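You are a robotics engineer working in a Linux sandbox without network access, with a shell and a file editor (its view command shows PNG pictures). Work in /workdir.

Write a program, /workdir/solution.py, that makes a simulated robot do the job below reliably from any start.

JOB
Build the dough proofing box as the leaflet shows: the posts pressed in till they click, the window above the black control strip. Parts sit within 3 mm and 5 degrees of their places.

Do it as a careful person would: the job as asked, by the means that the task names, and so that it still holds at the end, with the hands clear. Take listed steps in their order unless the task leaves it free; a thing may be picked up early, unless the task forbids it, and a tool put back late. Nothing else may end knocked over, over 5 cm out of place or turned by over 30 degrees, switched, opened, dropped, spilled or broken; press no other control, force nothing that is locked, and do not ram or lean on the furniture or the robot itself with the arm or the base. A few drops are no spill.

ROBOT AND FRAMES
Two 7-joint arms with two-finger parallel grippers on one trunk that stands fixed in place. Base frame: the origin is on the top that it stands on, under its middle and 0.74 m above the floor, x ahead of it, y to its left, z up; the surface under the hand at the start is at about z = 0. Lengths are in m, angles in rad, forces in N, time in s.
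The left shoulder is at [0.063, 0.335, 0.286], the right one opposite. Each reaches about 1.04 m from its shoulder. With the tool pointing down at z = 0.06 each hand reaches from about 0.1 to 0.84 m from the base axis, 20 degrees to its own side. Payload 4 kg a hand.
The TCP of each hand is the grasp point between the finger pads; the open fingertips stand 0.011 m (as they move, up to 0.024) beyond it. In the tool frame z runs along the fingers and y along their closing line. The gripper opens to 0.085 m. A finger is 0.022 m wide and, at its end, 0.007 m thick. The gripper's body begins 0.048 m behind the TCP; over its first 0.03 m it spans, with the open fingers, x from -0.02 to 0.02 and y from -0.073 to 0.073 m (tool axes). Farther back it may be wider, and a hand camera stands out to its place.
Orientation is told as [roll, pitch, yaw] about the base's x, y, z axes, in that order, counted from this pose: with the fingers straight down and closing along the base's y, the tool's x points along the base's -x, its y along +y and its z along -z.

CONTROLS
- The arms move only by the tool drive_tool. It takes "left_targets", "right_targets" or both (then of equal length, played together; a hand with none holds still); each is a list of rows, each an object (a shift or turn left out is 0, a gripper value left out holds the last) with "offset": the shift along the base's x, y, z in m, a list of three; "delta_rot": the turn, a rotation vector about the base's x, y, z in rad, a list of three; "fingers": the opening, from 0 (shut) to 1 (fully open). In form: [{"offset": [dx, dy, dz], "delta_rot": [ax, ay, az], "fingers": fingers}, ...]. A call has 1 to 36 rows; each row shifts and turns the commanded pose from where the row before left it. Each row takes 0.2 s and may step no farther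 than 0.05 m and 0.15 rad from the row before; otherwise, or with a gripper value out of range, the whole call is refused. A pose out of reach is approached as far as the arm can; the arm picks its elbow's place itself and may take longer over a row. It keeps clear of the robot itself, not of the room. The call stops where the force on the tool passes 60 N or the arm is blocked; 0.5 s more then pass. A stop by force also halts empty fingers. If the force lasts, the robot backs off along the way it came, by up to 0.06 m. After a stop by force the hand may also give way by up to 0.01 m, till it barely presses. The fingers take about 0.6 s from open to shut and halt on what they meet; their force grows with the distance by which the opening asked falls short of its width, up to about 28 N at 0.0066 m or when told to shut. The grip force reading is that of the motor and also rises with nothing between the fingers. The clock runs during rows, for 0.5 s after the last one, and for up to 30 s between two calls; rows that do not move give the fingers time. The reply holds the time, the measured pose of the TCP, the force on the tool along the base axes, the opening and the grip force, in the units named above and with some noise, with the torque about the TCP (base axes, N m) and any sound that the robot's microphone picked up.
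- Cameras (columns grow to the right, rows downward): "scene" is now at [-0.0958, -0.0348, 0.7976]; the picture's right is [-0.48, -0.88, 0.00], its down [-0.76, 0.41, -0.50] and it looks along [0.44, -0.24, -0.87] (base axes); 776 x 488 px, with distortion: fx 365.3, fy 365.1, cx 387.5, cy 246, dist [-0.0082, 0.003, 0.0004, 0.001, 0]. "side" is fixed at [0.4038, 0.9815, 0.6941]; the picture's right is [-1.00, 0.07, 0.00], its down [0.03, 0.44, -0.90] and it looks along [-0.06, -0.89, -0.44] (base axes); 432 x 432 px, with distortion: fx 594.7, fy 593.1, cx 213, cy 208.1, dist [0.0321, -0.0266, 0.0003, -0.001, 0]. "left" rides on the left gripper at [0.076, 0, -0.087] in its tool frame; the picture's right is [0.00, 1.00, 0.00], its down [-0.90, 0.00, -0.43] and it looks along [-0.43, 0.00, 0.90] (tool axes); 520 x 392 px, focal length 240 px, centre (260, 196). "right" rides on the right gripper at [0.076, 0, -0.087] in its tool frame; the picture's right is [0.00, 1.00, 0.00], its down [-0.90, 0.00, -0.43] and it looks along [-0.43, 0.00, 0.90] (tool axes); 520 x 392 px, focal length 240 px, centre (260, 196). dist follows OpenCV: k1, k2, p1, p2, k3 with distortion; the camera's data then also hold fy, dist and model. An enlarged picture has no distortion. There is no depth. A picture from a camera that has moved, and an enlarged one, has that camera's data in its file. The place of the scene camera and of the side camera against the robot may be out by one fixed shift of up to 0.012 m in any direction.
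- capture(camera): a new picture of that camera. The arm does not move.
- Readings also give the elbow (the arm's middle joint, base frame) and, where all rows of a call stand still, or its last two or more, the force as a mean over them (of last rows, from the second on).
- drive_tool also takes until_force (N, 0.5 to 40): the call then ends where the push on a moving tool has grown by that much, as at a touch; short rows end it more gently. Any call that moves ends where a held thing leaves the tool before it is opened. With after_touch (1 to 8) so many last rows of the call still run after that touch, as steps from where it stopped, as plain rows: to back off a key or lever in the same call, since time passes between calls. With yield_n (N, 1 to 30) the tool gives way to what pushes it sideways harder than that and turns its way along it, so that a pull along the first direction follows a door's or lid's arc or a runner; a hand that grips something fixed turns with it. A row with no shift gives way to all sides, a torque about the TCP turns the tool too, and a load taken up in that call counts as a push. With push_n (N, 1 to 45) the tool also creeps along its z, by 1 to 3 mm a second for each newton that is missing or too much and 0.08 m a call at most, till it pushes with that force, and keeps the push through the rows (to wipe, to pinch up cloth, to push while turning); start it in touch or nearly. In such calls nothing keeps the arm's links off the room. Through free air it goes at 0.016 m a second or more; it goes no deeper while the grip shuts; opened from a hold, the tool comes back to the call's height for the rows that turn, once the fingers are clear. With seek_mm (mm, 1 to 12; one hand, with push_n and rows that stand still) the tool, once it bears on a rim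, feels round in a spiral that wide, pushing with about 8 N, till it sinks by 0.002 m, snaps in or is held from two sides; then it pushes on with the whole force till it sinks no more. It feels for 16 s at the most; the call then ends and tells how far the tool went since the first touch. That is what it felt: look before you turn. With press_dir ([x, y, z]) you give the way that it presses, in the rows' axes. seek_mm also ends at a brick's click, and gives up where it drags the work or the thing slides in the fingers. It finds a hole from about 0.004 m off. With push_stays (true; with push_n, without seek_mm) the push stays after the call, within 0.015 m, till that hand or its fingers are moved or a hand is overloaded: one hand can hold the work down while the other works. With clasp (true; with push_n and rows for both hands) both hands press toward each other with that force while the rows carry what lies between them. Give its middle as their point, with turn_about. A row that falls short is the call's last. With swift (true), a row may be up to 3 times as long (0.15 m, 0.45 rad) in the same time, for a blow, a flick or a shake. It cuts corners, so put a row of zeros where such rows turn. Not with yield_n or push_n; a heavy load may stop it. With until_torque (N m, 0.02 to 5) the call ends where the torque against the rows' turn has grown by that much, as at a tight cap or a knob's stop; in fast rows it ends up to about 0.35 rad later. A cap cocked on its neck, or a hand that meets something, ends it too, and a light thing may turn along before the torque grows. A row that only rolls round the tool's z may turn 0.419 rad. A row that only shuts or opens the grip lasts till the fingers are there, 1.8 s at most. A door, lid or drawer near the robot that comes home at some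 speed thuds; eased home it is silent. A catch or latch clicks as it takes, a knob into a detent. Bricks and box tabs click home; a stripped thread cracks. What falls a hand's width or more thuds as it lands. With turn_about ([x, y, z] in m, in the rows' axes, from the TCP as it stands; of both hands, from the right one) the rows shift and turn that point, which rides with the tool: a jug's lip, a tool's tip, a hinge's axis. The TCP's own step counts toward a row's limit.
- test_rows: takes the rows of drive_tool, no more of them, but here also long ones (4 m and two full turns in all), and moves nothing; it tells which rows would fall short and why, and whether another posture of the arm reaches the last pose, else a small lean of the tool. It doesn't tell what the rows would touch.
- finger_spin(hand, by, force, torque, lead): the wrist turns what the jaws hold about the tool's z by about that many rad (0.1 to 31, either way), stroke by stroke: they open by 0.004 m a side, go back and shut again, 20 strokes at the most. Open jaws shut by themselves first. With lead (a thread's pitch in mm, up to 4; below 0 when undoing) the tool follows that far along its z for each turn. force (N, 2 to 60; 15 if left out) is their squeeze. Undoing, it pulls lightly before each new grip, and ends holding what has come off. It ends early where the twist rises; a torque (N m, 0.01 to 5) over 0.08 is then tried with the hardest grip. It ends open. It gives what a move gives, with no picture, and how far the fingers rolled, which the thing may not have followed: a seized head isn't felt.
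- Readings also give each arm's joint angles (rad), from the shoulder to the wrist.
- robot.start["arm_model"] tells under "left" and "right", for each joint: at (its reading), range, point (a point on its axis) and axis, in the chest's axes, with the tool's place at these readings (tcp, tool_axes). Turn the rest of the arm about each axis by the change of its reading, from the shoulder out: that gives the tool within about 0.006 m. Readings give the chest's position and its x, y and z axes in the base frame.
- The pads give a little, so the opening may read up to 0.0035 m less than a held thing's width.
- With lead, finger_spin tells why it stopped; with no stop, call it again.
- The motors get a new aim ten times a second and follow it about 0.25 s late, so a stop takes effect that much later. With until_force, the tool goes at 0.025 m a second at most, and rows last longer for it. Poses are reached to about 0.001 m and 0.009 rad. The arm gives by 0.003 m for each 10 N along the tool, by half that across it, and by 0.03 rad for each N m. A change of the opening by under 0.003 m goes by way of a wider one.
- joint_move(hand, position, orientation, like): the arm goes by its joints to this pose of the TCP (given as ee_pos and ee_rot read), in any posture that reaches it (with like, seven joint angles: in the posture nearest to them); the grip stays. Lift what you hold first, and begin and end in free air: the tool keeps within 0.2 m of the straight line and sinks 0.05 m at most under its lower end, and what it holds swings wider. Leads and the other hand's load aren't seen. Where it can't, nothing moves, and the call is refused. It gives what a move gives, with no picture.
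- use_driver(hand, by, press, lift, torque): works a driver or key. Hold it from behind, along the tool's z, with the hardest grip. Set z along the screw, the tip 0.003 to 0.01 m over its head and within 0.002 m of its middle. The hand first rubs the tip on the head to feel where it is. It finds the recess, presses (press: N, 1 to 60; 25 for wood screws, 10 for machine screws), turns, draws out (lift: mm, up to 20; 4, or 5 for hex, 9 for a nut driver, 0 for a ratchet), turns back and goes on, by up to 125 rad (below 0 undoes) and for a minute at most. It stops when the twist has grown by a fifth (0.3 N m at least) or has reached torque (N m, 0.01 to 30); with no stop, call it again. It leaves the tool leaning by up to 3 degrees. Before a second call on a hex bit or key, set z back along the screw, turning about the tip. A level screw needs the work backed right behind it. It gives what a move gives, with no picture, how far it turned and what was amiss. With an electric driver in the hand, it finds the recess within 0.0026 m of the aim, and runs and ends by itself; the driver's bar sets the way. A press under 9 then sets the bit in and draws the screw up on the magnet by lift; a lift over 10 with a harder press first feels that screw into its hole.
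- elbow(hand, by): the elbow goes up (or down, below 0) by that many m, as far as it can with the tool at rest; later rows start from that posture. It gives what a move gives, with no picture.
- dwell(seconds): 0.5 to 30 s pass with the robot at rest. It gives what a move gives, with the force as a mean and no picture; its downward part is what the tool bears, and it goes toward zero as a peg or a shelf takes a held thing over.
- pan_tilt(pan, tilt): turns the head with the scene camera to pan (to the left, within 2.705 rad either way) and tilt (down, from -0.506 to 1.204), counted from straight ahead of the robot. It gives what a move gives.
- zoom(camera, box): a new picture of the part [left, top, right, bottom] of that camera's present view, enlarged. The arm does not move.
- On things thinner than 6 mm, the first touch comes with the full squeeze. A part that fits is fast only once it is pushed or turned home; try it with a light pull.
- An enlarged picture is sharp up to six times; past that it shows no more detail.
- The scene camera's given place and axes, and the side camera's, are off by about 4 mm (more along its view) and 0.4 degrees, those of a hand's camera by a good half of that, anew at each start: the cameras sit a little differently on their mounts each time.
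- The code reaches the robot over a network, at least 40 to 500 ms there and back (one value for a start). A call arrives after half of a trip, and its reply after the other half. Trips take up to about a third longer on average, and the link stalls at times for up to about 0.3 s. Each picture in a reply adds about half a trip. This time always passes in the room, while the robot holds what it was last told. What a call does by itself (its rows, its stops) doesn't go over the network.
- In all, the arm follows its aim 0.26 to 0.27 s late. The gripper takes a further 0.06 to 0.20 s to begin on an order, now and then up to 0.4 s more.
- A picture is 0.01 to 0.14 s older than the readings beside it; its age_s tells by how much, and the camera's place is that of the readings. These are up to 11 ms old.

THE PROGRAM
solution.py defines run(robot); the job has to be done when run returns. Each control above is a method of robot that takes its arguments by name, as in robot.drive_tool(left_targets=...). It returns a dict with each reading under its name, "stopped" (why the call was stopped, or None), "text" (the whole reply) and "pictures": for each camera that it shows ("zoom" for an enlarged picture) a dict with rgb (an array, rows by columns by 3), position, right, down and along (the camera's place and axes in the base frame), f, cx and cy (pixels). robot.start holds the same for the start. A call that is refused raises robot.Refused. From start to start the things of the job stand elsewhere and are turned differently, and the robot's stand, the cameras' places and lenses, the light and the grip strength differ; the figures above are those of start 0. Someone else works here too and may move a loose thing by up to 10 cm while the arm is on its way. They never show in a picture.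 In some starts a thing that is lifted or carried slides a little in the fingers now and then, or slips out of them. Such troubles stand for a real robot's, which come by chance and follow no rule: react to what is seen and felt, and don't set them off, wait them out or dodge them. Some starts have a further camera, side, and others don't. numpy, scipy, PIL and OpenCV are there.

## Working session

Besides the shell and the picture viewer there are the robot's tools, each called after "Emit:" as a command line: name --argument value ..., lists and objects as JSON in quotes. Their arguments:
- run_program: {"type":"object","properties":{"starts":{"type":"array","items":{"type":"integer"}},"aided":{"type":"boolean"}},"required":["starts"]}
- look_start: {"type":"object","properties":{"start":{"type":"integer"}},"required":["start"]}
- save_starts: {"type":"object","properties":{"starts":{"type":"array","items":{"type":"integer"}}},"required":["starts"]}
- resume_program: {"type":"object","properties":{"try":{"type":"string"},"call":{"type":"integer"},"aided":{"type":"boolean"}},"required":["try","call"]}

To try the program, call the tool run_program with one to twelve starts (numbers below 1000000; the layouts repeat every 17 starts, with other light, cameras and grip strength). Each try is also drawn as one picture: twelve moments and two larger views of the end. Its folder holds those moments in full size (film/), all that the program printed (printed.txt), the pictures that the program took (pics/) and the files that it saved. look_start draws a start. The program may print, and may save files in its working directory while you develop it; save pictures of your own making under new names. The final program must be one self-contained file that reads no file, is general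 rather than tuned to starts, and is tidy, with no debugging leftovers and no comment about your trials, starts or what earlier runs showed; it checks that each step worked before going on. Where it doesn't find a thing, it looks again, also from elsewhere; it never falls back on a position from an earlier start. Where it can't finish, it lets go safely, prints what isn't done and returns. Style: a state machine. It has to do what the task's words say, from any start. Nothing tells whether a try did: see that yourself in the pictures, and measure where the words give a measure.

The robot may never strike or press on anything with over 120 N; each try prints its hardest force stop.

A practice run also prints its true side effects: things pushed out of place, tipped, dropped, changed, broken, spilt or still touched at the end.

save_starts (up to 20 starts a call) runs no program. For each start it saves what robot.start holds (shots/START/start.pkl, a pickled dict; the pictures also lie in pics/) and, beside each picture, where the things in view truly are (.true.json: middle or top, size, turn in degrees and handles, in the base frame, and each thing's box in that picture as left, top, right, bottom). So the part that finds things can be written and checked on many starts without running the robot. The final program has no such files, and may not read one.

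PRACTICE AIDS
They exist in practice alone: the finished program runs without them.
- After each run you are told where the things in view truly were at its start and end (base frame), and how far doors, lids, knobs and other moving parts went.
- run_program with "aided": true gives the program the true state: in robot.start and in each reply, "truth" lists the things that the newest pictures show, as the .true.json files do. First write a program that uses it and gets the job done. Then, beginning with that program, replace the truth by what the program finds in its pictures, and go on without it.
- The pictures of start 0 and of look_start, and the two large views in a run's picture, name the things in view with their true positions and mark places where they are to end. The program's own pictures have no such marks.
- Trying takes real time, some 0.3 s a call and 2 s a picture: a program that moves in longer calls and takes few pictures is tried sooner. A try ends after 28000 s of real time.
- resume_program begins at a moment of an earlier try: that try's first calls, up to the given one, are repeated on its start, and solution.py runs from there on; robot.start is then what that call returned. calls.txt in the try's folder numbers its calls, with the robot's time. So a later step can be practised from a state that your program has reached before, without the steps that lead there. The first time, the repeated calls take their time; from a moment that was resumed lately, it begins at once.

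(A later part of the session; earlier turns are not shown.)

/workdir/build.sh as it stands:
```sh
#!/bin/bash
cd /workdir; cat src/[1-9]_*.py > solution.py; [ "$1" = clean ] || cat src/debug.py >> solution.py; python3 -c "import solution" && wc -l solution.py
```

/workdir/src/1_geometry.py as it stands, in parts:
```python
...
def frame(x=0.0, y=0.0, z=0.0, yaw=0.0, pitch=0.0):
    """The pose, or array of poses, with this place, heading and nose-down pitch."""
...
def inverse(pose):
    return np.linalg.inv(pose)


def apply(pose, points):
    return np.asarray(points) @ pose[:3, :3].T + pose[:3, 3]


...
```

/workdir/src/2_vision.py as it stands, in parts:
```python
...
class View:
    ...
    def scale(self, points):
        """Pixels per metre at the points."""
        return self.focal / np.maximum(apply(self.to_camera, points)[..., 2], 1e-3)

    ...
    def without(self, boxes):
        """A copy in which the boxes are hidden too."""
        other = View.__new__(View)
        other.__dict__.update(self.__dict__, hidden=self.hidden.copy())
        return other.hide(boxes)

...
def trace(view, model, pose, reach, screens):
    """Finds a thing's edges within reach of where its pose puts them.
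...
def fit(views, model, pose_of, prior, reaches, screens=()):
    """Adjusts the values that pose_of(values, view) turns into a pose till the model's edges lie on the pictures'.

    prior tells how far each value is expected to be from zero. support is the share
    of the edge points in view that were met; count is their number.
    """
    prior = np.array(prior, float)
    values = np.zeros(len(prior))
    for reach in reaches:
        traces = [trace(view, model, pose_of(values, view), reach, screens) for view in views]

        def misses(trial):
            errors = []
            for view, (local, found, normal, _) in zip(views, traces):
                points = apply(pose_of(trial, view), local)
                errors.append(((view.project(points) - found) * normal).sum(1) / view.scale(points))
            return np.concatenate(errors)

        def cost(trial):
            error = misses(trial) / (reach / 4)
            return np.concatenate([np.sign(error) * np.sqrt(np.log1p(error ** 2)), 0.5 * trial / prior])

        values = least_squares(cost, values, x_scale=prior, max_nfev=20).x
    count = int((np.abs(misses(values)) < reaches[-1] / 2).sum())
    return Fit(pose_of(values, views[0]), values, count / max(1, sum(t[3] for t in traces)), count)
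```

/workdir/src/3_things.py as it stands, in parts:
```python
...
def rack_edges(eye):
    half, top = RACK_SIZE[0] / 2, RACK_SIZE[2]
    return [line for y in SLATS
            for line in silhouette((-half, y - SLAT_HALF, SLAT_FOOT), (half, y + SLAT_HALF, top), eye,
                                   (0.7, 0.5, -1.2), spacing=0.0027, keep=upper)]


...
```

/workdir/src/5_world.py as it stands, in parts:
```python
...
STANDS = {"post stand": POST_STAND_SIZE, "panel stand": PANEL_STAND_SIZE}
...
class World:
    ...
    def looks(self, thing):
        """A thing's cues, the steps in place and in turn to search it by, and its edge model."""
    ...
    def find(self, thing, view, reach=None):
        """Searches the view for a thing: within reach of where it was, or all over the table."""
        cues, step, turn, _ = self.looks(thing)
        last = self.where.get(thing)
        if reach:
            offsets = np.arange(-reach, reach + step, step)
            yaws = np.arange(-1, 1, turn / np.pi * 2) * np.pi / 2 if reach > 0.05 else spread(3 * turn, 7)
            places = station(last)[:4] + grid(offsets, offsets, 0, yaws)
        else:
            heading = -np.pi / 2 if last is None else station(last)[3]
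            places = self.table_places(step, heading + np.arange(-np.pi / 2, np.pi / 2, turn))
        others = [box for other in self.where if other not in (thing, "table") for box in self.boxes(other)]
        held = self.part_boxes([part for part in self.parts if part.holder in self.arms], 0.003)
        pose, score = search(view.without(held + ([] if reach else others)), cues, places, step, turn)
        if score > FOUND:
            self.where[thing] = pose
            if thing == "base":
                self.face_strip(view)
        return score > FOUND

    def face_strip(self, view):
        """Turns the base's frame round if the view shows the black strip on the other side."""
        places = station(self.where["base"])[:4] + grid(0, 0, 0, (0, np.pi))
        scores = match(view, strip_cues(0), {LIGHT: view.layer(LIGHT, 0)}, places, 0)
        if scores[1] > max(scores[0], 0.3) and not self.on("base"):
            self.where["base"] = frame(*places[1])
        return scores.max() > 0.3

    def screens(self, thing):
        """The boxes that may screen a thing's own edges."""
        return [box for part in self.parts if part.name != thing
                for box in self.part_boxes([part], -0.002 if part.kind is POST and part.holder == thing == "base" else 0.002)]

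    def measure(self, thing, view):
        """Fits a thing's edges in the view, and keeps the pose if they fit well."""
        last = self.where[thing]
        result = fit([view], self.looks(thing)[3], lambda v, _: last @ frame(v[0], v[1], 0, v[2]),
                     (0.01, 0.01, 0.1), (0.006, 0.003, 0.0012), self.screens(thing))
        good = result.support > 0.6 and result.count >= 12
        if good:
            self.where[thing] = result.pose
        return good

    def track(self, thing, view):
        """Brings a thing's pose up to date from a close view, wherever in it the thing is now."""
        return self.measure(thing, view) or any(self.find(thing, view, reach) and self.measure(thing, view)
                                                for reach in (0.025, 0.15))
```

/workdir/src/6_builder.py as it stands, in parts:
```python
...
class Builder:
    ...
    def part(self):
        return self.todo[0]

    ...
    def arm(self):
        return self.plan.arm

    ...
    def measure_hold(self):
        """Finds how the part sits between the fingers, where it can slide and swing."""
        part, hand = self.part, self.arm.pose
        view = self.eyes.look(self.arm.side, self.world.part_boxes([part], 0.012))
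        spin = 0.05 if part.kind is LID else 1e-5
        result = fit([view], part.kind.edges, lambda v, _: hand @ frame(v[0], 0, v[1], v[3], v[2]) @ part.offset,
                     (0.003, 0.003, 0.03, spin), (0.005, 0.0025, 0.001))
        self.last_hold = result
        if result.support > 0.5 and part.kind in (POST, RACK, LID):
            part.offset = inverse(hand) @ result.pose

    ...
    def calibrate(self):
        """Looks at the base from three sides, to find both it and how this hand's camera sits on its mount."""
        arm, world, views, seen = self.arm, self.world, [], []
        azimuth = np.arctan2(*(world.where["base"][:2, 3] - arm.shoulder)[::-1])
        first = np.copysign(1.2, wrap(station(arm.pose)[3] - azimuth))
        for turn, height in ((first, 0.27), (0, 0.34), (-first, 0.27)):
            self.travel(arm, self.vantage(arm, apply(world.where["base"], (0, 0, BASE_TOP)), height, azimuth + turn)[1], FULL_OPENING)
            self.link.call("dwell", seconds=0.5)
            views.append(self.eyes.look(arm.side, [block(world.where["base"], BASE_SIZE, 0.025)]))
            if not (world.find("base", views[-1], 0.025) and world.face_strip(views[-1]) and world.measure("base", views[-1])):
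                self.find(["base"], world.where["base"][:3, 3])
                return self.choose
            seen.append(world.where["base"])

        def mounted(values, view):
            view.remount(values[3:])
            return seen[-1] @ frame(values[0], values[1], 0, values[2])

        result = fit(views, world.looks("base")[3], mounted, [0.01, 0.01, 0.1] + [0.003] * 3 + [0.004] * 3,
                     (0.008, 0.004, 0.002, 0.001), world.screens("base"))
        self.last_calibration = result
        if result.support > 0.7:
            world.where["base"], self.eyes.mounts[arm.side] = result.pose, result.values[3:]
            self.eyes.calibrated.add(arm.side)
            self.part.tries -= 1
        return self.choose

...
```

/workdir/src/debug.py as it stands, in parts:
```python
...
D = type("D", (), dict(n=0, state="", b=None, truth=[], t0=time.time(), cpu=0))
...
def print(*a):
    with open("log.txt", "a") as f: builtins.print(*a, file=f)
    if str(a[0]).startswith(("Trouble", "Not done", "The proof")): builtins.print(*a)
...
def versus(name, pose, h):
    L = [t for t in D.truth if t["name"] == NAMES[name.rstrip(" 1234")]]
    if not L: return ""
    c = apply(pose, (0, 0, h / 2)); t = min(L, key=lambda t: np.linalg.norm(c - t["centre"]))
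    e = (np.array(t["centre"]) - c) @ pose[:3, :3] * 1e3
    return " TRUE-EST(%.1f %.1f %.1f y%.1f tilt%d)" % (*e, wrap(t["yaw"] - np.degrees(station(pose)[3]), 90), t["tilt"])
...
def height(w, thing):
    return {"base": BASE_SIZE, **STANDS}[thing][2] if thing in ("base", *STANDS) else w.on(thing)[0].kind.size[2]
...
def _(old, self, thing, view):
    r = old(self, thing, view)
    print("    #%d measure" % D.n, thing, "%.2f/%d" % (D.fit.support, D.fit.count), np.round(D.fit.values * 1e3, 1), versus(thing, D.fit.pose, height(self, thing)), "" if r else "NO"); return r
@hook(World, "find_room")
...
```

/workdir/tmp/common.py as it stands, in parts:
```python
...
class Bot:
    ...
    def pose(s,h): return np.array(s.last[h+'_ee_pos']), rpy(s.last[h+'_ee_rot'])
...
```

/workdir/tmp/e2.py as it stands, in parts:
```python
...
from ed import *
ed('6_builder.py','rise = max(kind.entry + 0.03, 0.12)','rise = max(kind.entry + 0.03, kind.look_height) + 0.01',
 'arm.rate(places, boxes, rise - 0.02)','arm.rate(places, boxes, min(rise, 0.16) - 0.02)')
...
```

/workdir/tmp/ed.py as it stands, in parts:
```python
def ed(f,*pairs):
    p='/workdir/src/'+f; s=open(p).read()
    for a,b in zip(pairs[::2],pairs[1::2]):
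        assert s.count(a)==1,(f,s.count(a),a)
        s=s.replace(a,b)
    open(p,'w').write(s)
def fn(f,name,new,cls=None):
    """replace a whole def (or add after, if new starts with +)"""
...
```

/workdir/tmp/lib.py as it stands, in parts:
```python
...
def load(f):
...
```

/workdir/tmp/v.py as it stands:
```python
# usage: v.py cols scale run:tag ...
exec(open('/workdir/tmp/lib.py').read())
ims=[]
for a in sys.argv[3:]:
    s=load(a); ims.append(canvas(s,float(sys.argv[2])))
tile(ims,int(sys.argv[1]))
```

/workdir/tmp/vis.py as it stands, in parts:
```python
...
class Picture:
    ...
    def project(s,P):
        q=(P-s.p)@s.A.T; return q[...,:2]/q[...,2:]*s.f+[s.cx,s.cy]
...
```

View /workdir/tmp/a.png

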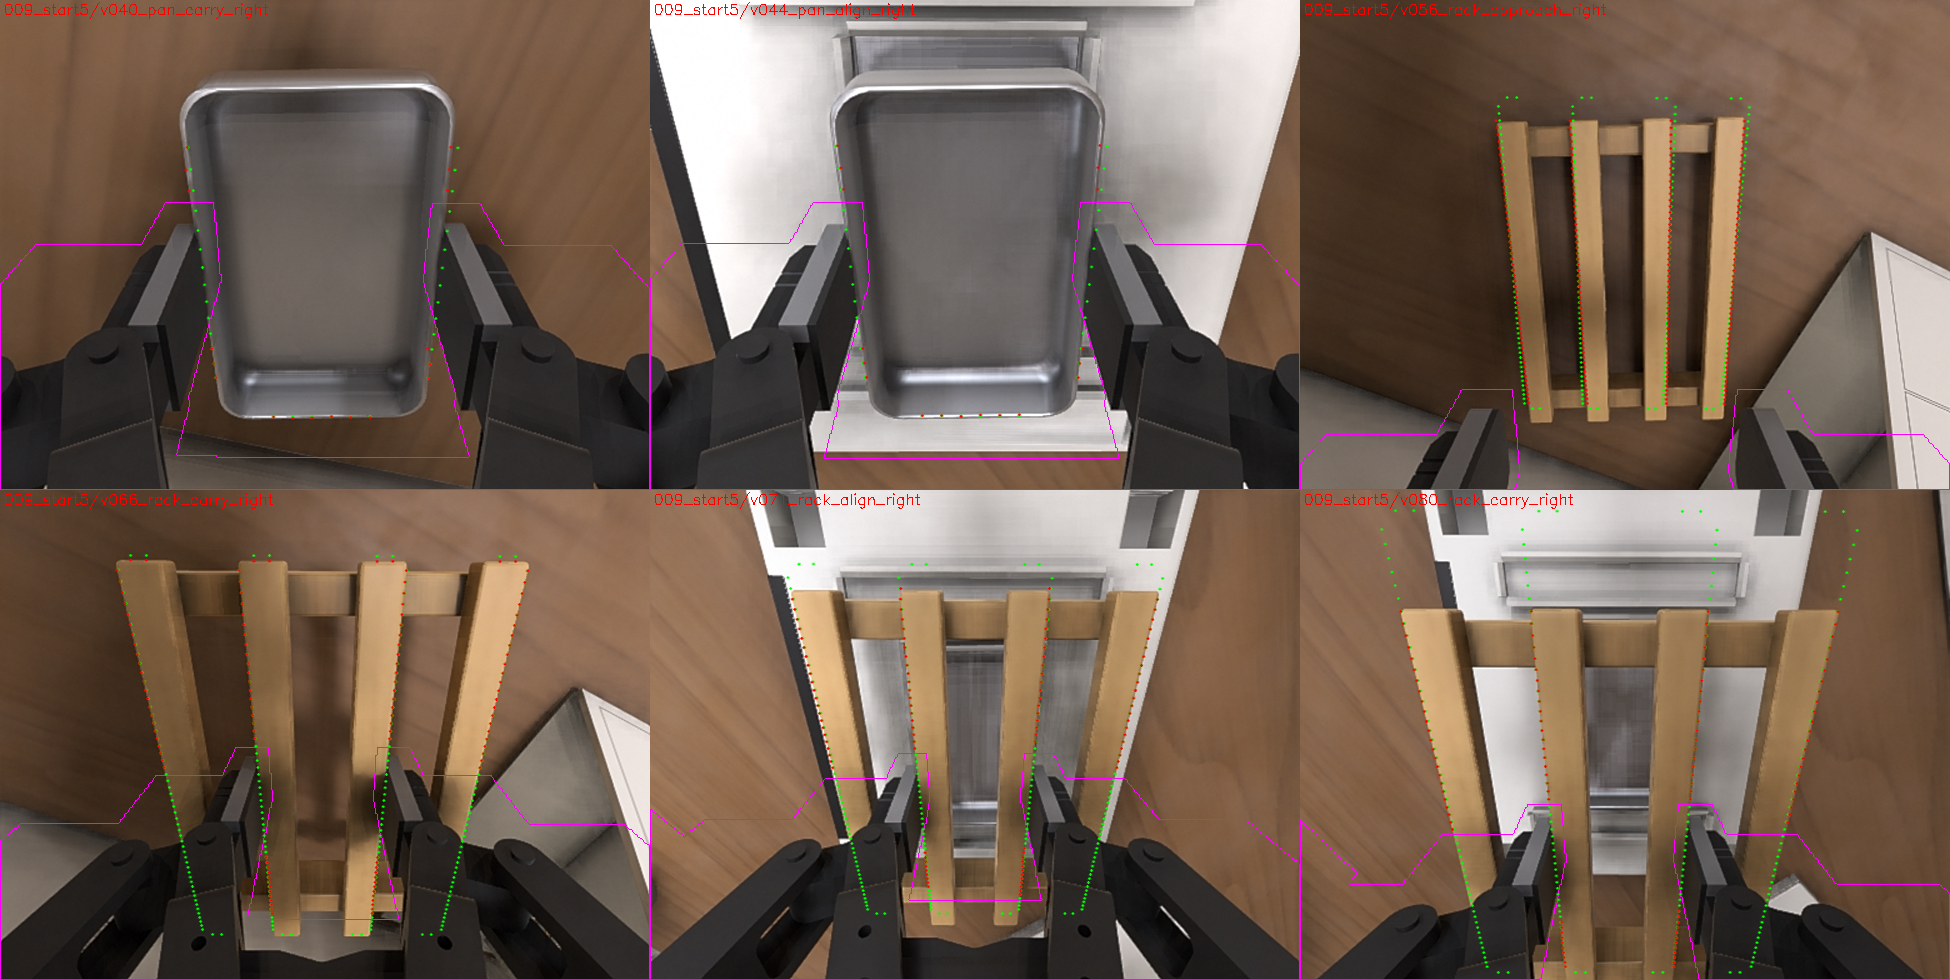

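```bash
cd /workdir && cat > tmp/t.py <<'EOF'
exec(open('/workdir/tmp/lib.py').read())
s=load('009_start5:066'); p=s.w.pose(s.part)
eye=apply(inverse(p),s.v.eye); print(eye)
for e in rack_edges(eye)[:4]: print(e.point[[0,-1]],e.outward[0],len(e.point))
l,f,n,c=trace(s.v,rack_edges,p,0.005,())
print(l[np.abs(l[:,0])>0.0755])
px=s.v.project(apply(p,[[0.076,0.0157,0.03]]))[0]; print(px)
print(s.v.rgb[int(px[1])-6:int(px[1])+12,int(px[0])])
EOF
python3 tmp/t.py
```

```text
[0.074 0.    0.126]
[[-0.073 -0.053  0.03 ]
 [ 0.073 -0.053  0.03 ]] [ 0. -1.  1.] 54
[[-0.076 -0.049  0.03 ]
 [-0.076 -0.045  0.03 ]] [-1.  0.  1.] 2
[[ 0.076 -0.049  0.03 ]
 [ 0.076 -0.045  0.03 ]] [1. 0. 1.] 2
[[-0.073 -0.022  0.03 ]
 [ 0.073 -0.022  0.03 ]] [ 0. -1.  1.] 54
[[ 0.076 -0.049  0.03 ]
 [ 0.076 -0.045  0.03 ]
 [ 0.076 -0.018  0.03 ]
 [ 0.076 -0.014  0.03 ]
 [ 0.076  0.014  0.03 ]
 [ 0.076  0.018  0.03 ]
 [ 0.076  0.045  0.03 ]
 [ 0.076  0.049  0.03 ]]
[209.3    52.545]
[[100.  74.  56.]
 [101.  75.  56.]
 [101.  75.  56.]
 [100.  74.  54.]
 [100.  75.  55.]
 [102.  76.  56.]
 [102.  75.  56.]
 [102.  75.  56.]
 [102.  74.  56.]
 [100.  72.  52.]
 [114.  84.  58.]
 [142. 110.  77.]
 [154. 119.  82.]
 [147. 111.  74.]
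 [146. 111.  75.]
 [146. 112.  77.]
 [145. 111.  77.]
 [146. 111.  77.]]
```

```bash
cd /workdir && cat > tmp/t.py <<'EOF'
exec(open('/workdir/tmp/lib.py').read())
s=load('009_start5:066'); part=s.part; hand=s.b.arm.pose
for R in ((0.005,),(0.005,0.0025),(0.005,0.0025,0.001)):
    r=fit([s.v], part.kind.edges, lambda v, _: hand @ frame(v[0], 0, v[1], v[3], v[2]) @ part.offset,(0.003, 0.003, 0.03, 1e-5), R)
    print(r.values*1e3,r.support,r.count)
p=s.w.pose(part)
l,f,n,c=trace(s.v,rack_edges,p,0.005,())
e=((s.v.project(apply(p,l))-f)*n).sum(1)/s.v.scale(apply(p,l))*1e3
print(np.column_stack([l*1e3,e])[::3])
print(np.column_stack([l*1e3,e,f,n])[l[:,0]>0.0755])
EOF
python3 tmp/t.py
```

```text
[-1.249 -0.337 -9.459  0.   ] 1.0 118
[ 0.927 -0.352 -9.905  0.   ] 1.0 109
[  3.955  -0.39  -10.374   0.002] 0.925 111
[[ 12.333 -53.     30.      0.136]
 [ 20.556 -53.     30.      0.173]
 [ 28.778 -53.     30.      0.13 ]
 [ 37.    -53.     30.      0.121]
 [ 45.222 -53.     30.      0.054]
 [ 53.444 -53.     30.      0.029]
 [ 61.667 -53.     30.      0.009]
 [ 69.889 -53.     30.      0.025]
 [ 76.    -45.     30.      1.33 ]
 [-56.185 -21.7    30.      0.265]
 [-47.963 -21.7    30.      0.324]
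 [-39.741 -21.7    30.      0.32 ]
 [-31.519 -21.7    30.      0.291]
 [ 26.037 -21.7    30.      0.152]
 [ 34.259 -21.7    30.      0.209]
 [ 42.481 -21.7    30.      0.149]
 [ 50.704 -21.7    30.      0.176]
 [ 58.926 -21.7    30.      0.11 ]
 [ 67.148 -21.7    30.      0.211]
 [ 76.    -17.7    30.      1.326]
 [-58.926  21.7    30.      0.163]
 [-50.704  21.7    30.      0.085]
 [-42.481  21.7    30.      0.346]
 [-34.259  21.7    30.      0.233]
 [ 23.296  21.7    30.     -0.124]
 [ 31.519  21.7    30.     -0.075]
 [ 39.741  21.7    30.     -0.081]
 [ 47.963  21.7    30.     -0.036]
 [ 56.185  21.7    30.     -0.121]
 [ 64.407  21.7    30.     -0.033]
 [ 72.63   21.7    30.     -0.041]
 [ 12.333  53.     30.     -0.125]
 [ 20.556  53.     30.     -0.162]
 [ 28.778  53.     30.     -0.212]
 [ 37.     53.     30.     -0.229]
 [ 45.222  53.     30.     -0.264]
 [ 53.444  53.     30.     -0.236]
 [ 61.667  53.     30.     -0.216]
 [ 69.889  53.     30.     -0.314]
 [ 76.     49.     30.      1.186]]
[[ 76.    -49.     30.      1.273 412.492  57.118   0.003  -1.   ]
 [ 76.    -45.     30.      1.33  399.943  57.261   0.003  -1.   ]
 [ 76.    -17.7    30.      1.326 314.249  57.007   0.003  -1.   ]
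 [ 76.    -13.7    30.      1.343 301.686  57.028   0.003  -1.   ]
 [ 76.     13.7    30.      1.342 215.577  56.781   0.003  -1.   ]
 [ 76.     17.7    30.      1.369 202.999  56.831   0.003  -1.   ]
 [ 76.     45.     30.      1.217 117.104  56.11    0.003  -1.   ]
 [ 76.     49.     30.      1.186 104.511  55.979   0.003  -1.   ]]
```

```bash
cd /workdir && python3 tmp/v.py 2 1.2 009_start5:005 009_start3:006 009_start5:017 009_start3:019
```

```text
(no output)
```

View /workdir/tmp/a.png

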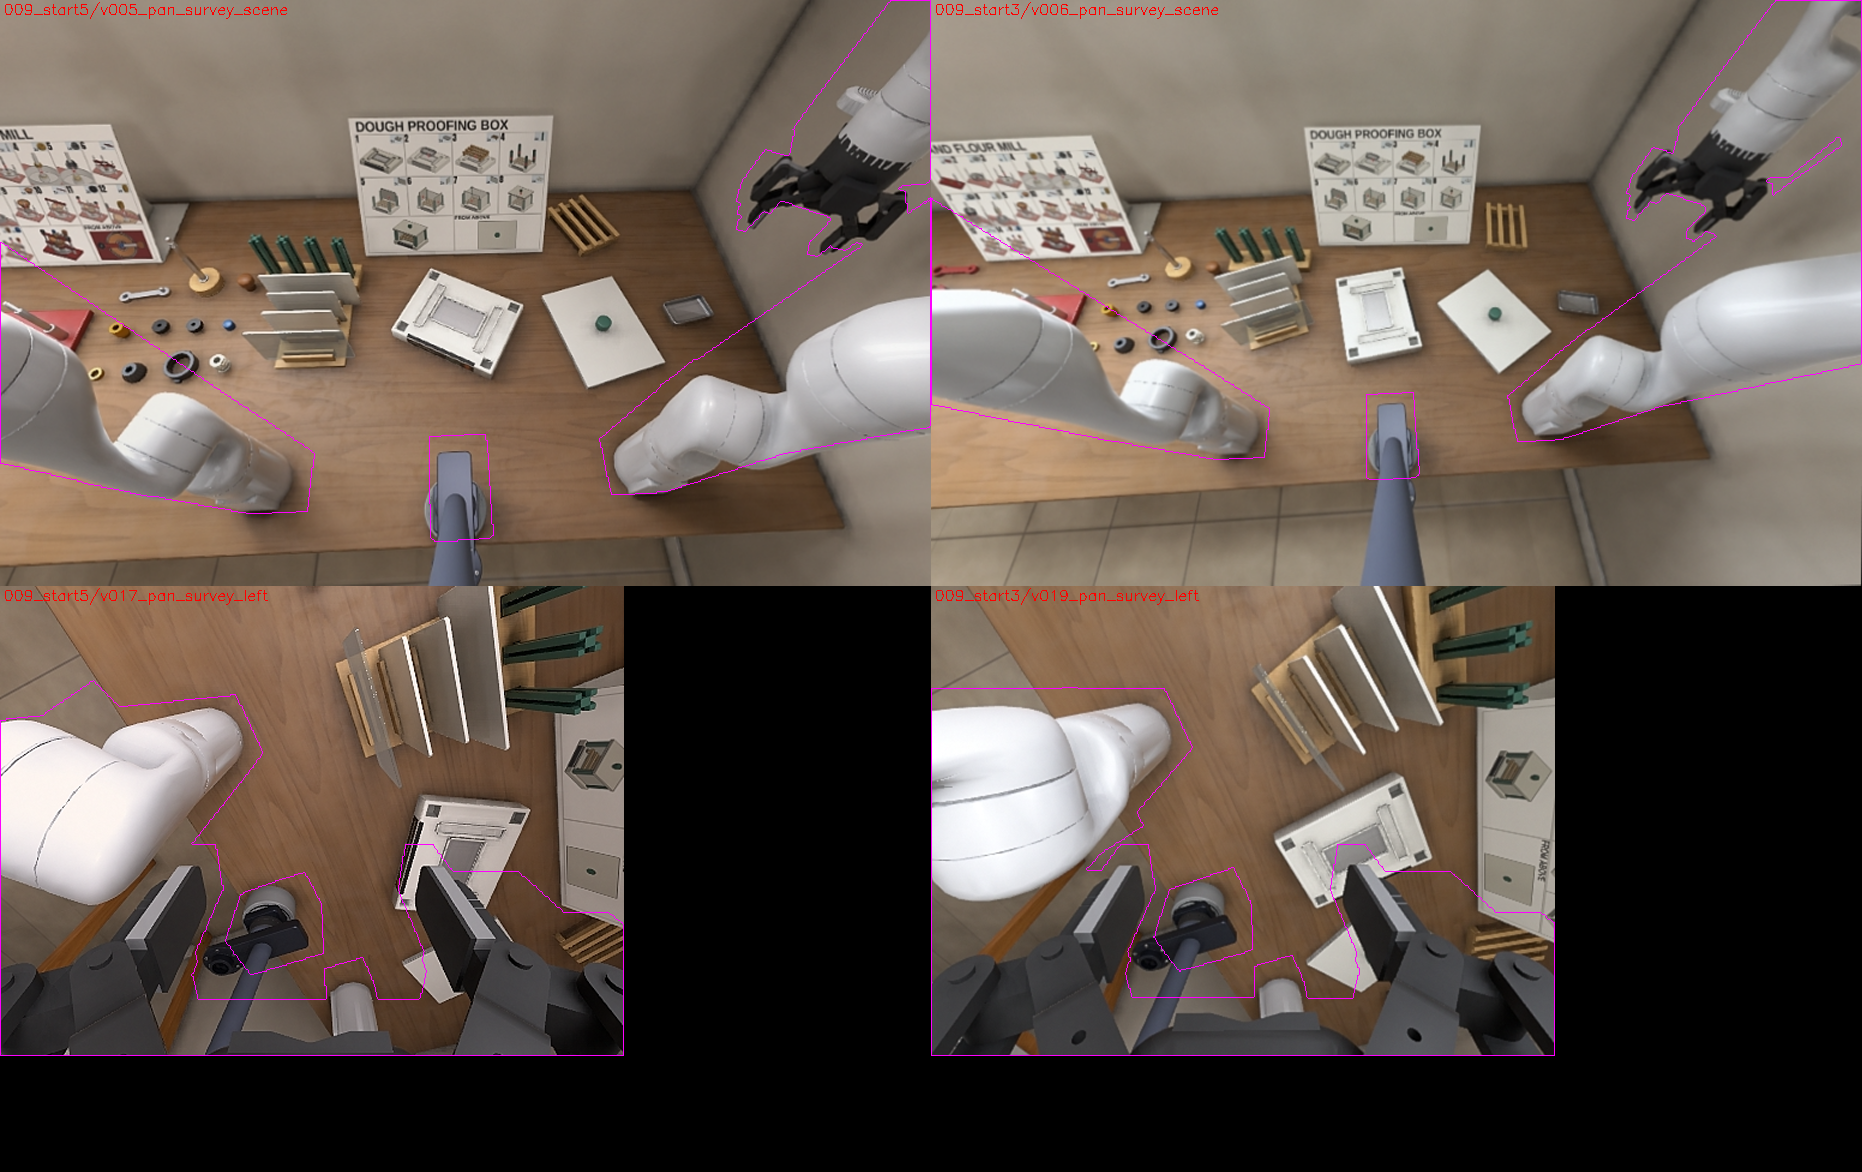

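```bash
cd /workdir && cat > tmp/e3.py <<'EOF'
import sys; sys.path.insert(0,'/workdir/tmp')
from ed import *
ed('2_vision.py','''        traces = [trace(view, model, pose_of(values, view), reach, screens) for view in views]
''','''        traces = [trace(view, model, pose_of(values, view), reach, screens) for view in views]
        scales = [view.scale(apply(pose_of(values, view), local)) for view, (local, *_) in zip(views, traces)]
''','''            errors = []
            for view, (local, found, normal, _) in zip(views, traces):
                points = apply(pose_of(trial, view), local)
                errors.append(((view.project(points) - found) * normal).sum(1) / view.scale(points))
            return np.concatenate(errors)
''','''            return np.concatenate([((view.project(apply(pose_of(trial, view), local)) - found) * normal).sum(1) / scale
                                   for view, (local, found, normal, _), scale in zip(views, traces, scales)])
''')
ed('3_things.py','''(0.7, 0.5, -1.2), spacing=0.0027, keep=upper)]''','''(0.7, 0.5, -1.2), spacing=0.0027, keep=lambda out: out[2] > 0 or out[1] == 0)]''')
ed('5_world.py','''view.without(held + ([] if reach else others))''','''view.without(held + ([] if reach or thing in STANDS else others))''')
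fn('5_world.py','measure','''
    def measure(self, thing, view):
        """Fits a thing's edges in the view, starting from where it is thought to be."""
        last = self.where[thing]
        return fit([view], self.looks(thing)[3], lambda v, _: last @ frame(v[0], v[1], 0, v[2]),
                   (0.01, 0.01, 0.1), (0.005, 0.0025, 0.0014), self.screens(thing))
''')
fn('5_world.py','track','''
    def track(self, thing, view):
        """Brings a thing's pose up to date from a close view, wherever in it the thing is now."""
        last, fits = self.where[thing], []
        for reach in (0, 0.025, 0.15):
            if not reach or self.find(thing, view, reach):
                fits.append(self.measure(thing, view))
                self.where[thing] = last
                if fits[-1].support > 0.9 and fits[-1].count >= 20:
                    break
        best = max(fits, key=lambda result: result.support * result.count)
        good = best.support > 0.6 and best.count >= 12
        if good:
            self.where[thing] = best.pose
        return good
''')
ed('6_builder.py',''' and world.face_strip(views[-1]) and world.measure("base", views[-1])):''',''' and world.face_strip(views[-1])):''',
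'(0.008, 0.004, 0.002, 0.001), world.screens("base"))','(0.012, 0.008, 0.004, 0.002, 0.001), world.screens("base"))',
'(0.003, 0.003, 0.03, spin), (0.005, 0.0025, 0.001))','(0.003, 0.003, 0.03, spin, 0.0003), (0.005, 0.0025, 0.001))',
'frame(v[0], 0, v[1], v[3], v[2]) @ part.offset','frame(v[0], v[4], v[1], v[3], v[2]) @ part.offset')
ed('debug.py','''versus(thing, D.fit.pose, height(self, thing)), "" if r else "NO")''','''versus(thing, D.fit.pose, height(self, thing)))''')
EOF
python3 tmp/e3.py && ./build.sh
```

```text
1445 solution.py
```

Emit:
run_program --starts '[3,5,9,15]' --aided true

```text
start 3: the program ran to its end; ended at 356 s after 195 calls; force stops 0; side effects: proof post0 is still touched; proof rack is still touched; picture: runs/010_start3/film.png
truly, at the start (base frame, m): proofer base middle [0.313, 0.024, 0.02], turned 8.0 degrees; water pan middle [0.317, -0.481, 0.008], turned 78.0 degrees; slatted rack middle [0.568, -0.347, 0.015], turned 171.0 degrees; proofer lid middle [0.29, -0.262, 0.019], turned 33.0 degrees; clear window panel middle [0.277, 0.265, 0.065], turned -73.0 degrees; short side panel middle [0.317, 0.277, 0.065], turned -73.0 degrees; short side panel middle [0.358, 0.289, 0.065], turned -73.0 degrees; long back panel middle [0.398, 0.301, 0.065], turned -73.0 degrees; corner post middle [0.491, 0.387, 0.076], turned -92.0 degrees; corner post middle [0.489, 0.332, 0.076], turned -92.0 degrees; corner post middle [0.488, 0.277, 0.076], turned -92.0 degrees; corner post middle [0.486, 0.222, 0.076], turned -92.0 degrees; leaflet middle [0.628, -0.034, 0.133], turned -92.0 degrees; post stand middle [0.488, 0.305, 0.013], turned -92.0 degrees; spindle middle [0.479, 0.545, 0.085], turned -90.0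 degrees; crank knob middle [0.469, 0.45, 0.021], turned 90.0 degrees
truly, at the end (base frame, m): proofer base middle [0.313, 0.024, 0.02], turned 8.0 degrees; water pan middle [0.312, 0.024, 0.042], turned -171.0 degrees; slatted rack middle [0.348, -0.508, 0.336], turned 148.0 degrees; proofer lid middle [0.29, -0.262, 0.019], turned 33.0 degrees; clear window panel middle [0.277, 0.265, 0.065], turned -73.0 degrees; short side panel middle [0.317, 0.277, 0.065], turned -73.0 degrees; short side panel middle [0.358, 0.289, 0.065], turned -73.0 degrees; long back panel middle [0.398, 0.301, 0.065], turned -73.0 degrees; corner post middle [0.395, 0.107, 0.168], turned -171.0 degrees; corner post middle [0.417, -0.031, 0.083], turned 98.0 degrees; corner post middle [0.209, 0.079, 0.082], turned -81.0 degrees; corner post middle [0.229, -0.059, 0.082], turned -80.0 degrees; panel stand middle [0.337, 0.283, 0.015], turned -73.0 degrees; leaflet middle [0.628, -0.034, 0.133], turned -92.0 degrees; post stand middle [0.488, 0.305, 0.013], turned -92.0 degrees; crank knob middle [0.469, 0.45, 0.021], turned 90.0 degrees
Trouble: lost the base
Not done: post 4, back panel, side panel 1, side panel 2, window, lid

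start 5: the program ran to its end; ended at 142 s after 71 calls; force stops 0; side effects: none; picture: runs/010_start5/film.png
truly, at the start (base frame, m): proofer base middle [0.358, -0.016, 0.02], turned -118.0 degrees; water pan middle [0.37, -0.513, 0.008], turned -78.0 degrees; slatted rack middle [0.617, -0.327, 0.015], turned -155.0 degrees; proofer lid middle [0.335, -0.316, 0.019], turned 16.0 degrees; clear window panel middle [0.287, 0.286, 0.065], turned -90.0 degrees; short side panel middle [0.329, 0.285, 0.065], turned -90.0 degrees; short side panel middle [0.371, 0.285, 0.065], turned -90.0 degrees; long back panel middle [0.413, 0.285, 0.065], turned -90.0 degrees; corner post middle [0.491, 0.389, 0.076], turned -94.0 degrees; corner post middle [0.487, 0.335, 0.076], turned -94.0 degrees; corner post middle [0.483, 0.28, 0.076], turned -94.0 degrees; corner post middle [0.479, 0.225, 0.076], turned -94.0 degrees; spindle middle [0.479, 0.545, 0.085], turned -90.0 degrees; leaflet middle [0.642, -0.012, 0.133], turned -90.0 degrees; post stand middle [0.485, 0.307, 0.013], turned -94.0 degrees; crank knob middle [0.469, 0.45, 0.021], turned 90.0 degrees
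truly, at the end (base frame, m): proofer base middle [0.358, -0.016, 0.02], turned -118.0 degrees; water pan middle [0.446, -0.108, 0.028], turned -115.0 degrees; slatted rack middle [0.617, -0.327, 0.015], turned -155.0 degrees; proofer lid middle [0.335, -0.316, 0.019], turned 16.0 degrees; clear window panel middle [0.287, 0.286, 0.065], turned -90.0 degrees; short side panel middle [0.329, 0.285, 0.065], turned -90.0 degrees; short side panel middle [0.371, 0.285, 0.065], turned -90.0 degrees; long back panel middle [0.413, 0.285, 0.065], turned -90.0 degrees; corner post middle [0.491, 0.389, 0.076], turned -94.0 degrees; corner post middle [0.487, 0.335, 0.076], turned -94.0 degrees; corner post middle [0.483, 0.28, 0.076], turned -94.0 degrees; corner post middle [0.479, 0.225, 0.076], turned -94.0 degrees; cone burr middle [0.269, 0.63, 0.012], turned -90.0 degrees; ring burr middle [0.279, 0.54, 0.01], turned -90.0 degrees; grind spacer middle [0.269, 0.705, 0.005], turned -90.0 degrees; bearing bush middle [0.359, 0.685, 0.016], turned -90.0 degrees
Trouble: can't find: pan
Not done: pan, rack, post 1, post 2, post 3, post 4, back panel, side panel 1, side panel 2, window, lid

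start 9: the program ran to its end; ended at 127 s after 84 calls; force stops 0; side effects: proof pan is still touched; picture: runs/010_start9/film.png
truly, at the start (base frame, m): proofer base middle [0.382, -0.241, 0.02], turned -88.0 degrees; water pan middle [0.411, -0.71, 0.008], turned -6.0 degrees; slatted rack middle [0.491, -0.558, 0.015], turned 2.0 degrees; proofer lid middle [0.218, -0.542, 0.019], turned 1.0 degrees; clear window panel middle [0.245, 0.082, 0.065], turned -89.0 degrees; short side panel middle [0.287, 0.082, 0.065], turned -89.0 degrees; short side panel middle [0.329, 0.083, 0.065], turned -89.0 degrees; long back panel middle [0.371, 0.083, 0.065], turned -89.0 degrees; corner post middle [0.475, 0.186, 0.076], turned -93.0 degrees; corner post middle [0.472, 0.131, 0.076], turned -93.0 degrees; corner post middle [0.468, 0.076, 0.076], turned -93.0 degrees; corner post middle [0.465, 0.021, 0.076], turned -93.0 degrees; leaflet middle [0.631, -0.203, 0.133], turned -90.0 degrees; post stand middle [0.47, 0.103, 0.013], turned -93.0 degrees; panel stand middle [0.308, 0.082, 0.015], turned -89.0 degrees; crank knob middle [0.469, 0.25, 0.021], turned 90.0 degrees
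truly, at the end (base frame, m): proofer base middle [0.382, -0.241, 0.02], turned -88.0 degrees; water pan middle [0.382, -0.241, 0.042], turned 92.0 degrees; slatted rack middle [0.491, -0.558, 0.015], turned 2.0 degrees; proofer lid middle [0.218, -0.542, 0.019], turned 1.0 degrees; clear window panel middle [0.245, 0.082, 0.065], turned -89.0 degrees; short side panel middle [0.287, 0.082, 0.065], turned -89.0 degrees; short side panel middle [0.329, 0.083, 0.065], turned -89.0 degrees; long back panel middle [0.371, 0.083, 0.065], turned -89.0 degrees; corner post middle [0.475, 0.186, 0.076], turned -93.0 degrees; corner post middle [0.472, 0.131, 0.076], turned -93.0 degrees; corner post middle [0.468, 0.076, 0.076], turned -93.0 degrees; corner post middle [0.465, 0.021, 0.076], turned -93.0 degrees; leaflet middle [0.631, -0.203, 0.133], turned -90.0 degrees; panel stand middle [0.308, 0.082, 0.015], turned -89.0 degrees; post stand middle [0.47, 0.103, 0.013], turned -93.0 degrees; mill foot middle [0.349, 0.68, 0.075], turned -90.0 degrees
Trouble: the pan won't go in
Not done: pan, rack, post 1, post 2, post 3, post 4, back panel, side panel 1, side panel 2, window, lid

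start 15: the program ran to its end; ended at 617 s after 381 calls; force stops 0; side effects: none; picture: runs/010_start15/film.png
truly, at the start (base frame, m): proofer base middle [0.347, -0.111, 0.02], turned -72.0 degrees; water pan middle [0.322, -0.561, 0.008], turned 47.0 degrees; slatted rack middle [0.583, -0.502, 0.015], turned 5.0 degrees; proofer lid middle [0.26, -0.392, 0.019], turned -4.0 degrees; clear window panel middle [0.269, 0.129, 0.065], turned -59.0 degrees; short side panel middle [0.304, 0.151, 0.065], turned -59.0 degrees; short side panel middle [0.34, 0.173, 0.065], turned -59.0 degrees; long back panel middle [0.376, 0.194, 0.065], turned -59.0 degrees; corner post middle [0.496, 0.251, 0.076], turned -97.0 degrees; corner post middle [0.49, 0.196, 0.076], turned -97.0 degrees; corner post middle [0.483, 0.142, 0.076], turned -97.0 degrees; corner post middle [0.477, 0.087, 0.076], turned -97.0 degrees; post stand middle [0.486, 0.169, 0.013], turned -97.0 degrees; panel stand middle [0.322, 0.162, 0.015], turned -59.0 degrees; crank knob middle [0.469, 0.35, 0.021], turned 90.0 degrees; spindle cap middle [0.369, 0.37, 0.009], turned 90.0 degrees
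truly, at the end (base frame, m): proofer base middle [0.347, -0.111, 0.02], turned -72.0 degrees; water pan middle [0.347, -0.112, 0.042], turned 108.0 degrees; slatted rack middle [0.347, -0.112, 0.049], turned 108.0 degrees; proofer lid middle [0.348, -0.111, 0.16], turned -72.0 degrees; clear window panel middle [0.28, -0.132, 0.091], turned -72.0 degrees; short side panel middle [0.376, -0.202, 0.091], turned 18.0 degrees; short side panel middle [0.317, -0.021, 0.091], turned 18.0 degrees; long back panel middle [0.413, -0.088, 0.091], turned -71.0 degrees; corner post middle [0.384, 0.001, 0.082], turned -72.0 degrees; corner post middle [0.251, -0.043, 0.082], turned -72.0 degrees; corner post middle [0.31, -0.223, 0.082], turned -162.0 degrees; corner post middle [0.443, -0.179, 0.082], turned -163.0 degrees; grind spacer middle [0.269, 0.605, 0.005], turned -90.0 degrees; cone burr middle [0.269, 0.53, 0.012], turned -90.0 degrees; bearing bush middle [0.359, 0.585, 0.016], turned -90.0 degrees; mill foot middle [0.349, 0.78, 0.075], turned -90.0 degrees
The proofing box is built.
```

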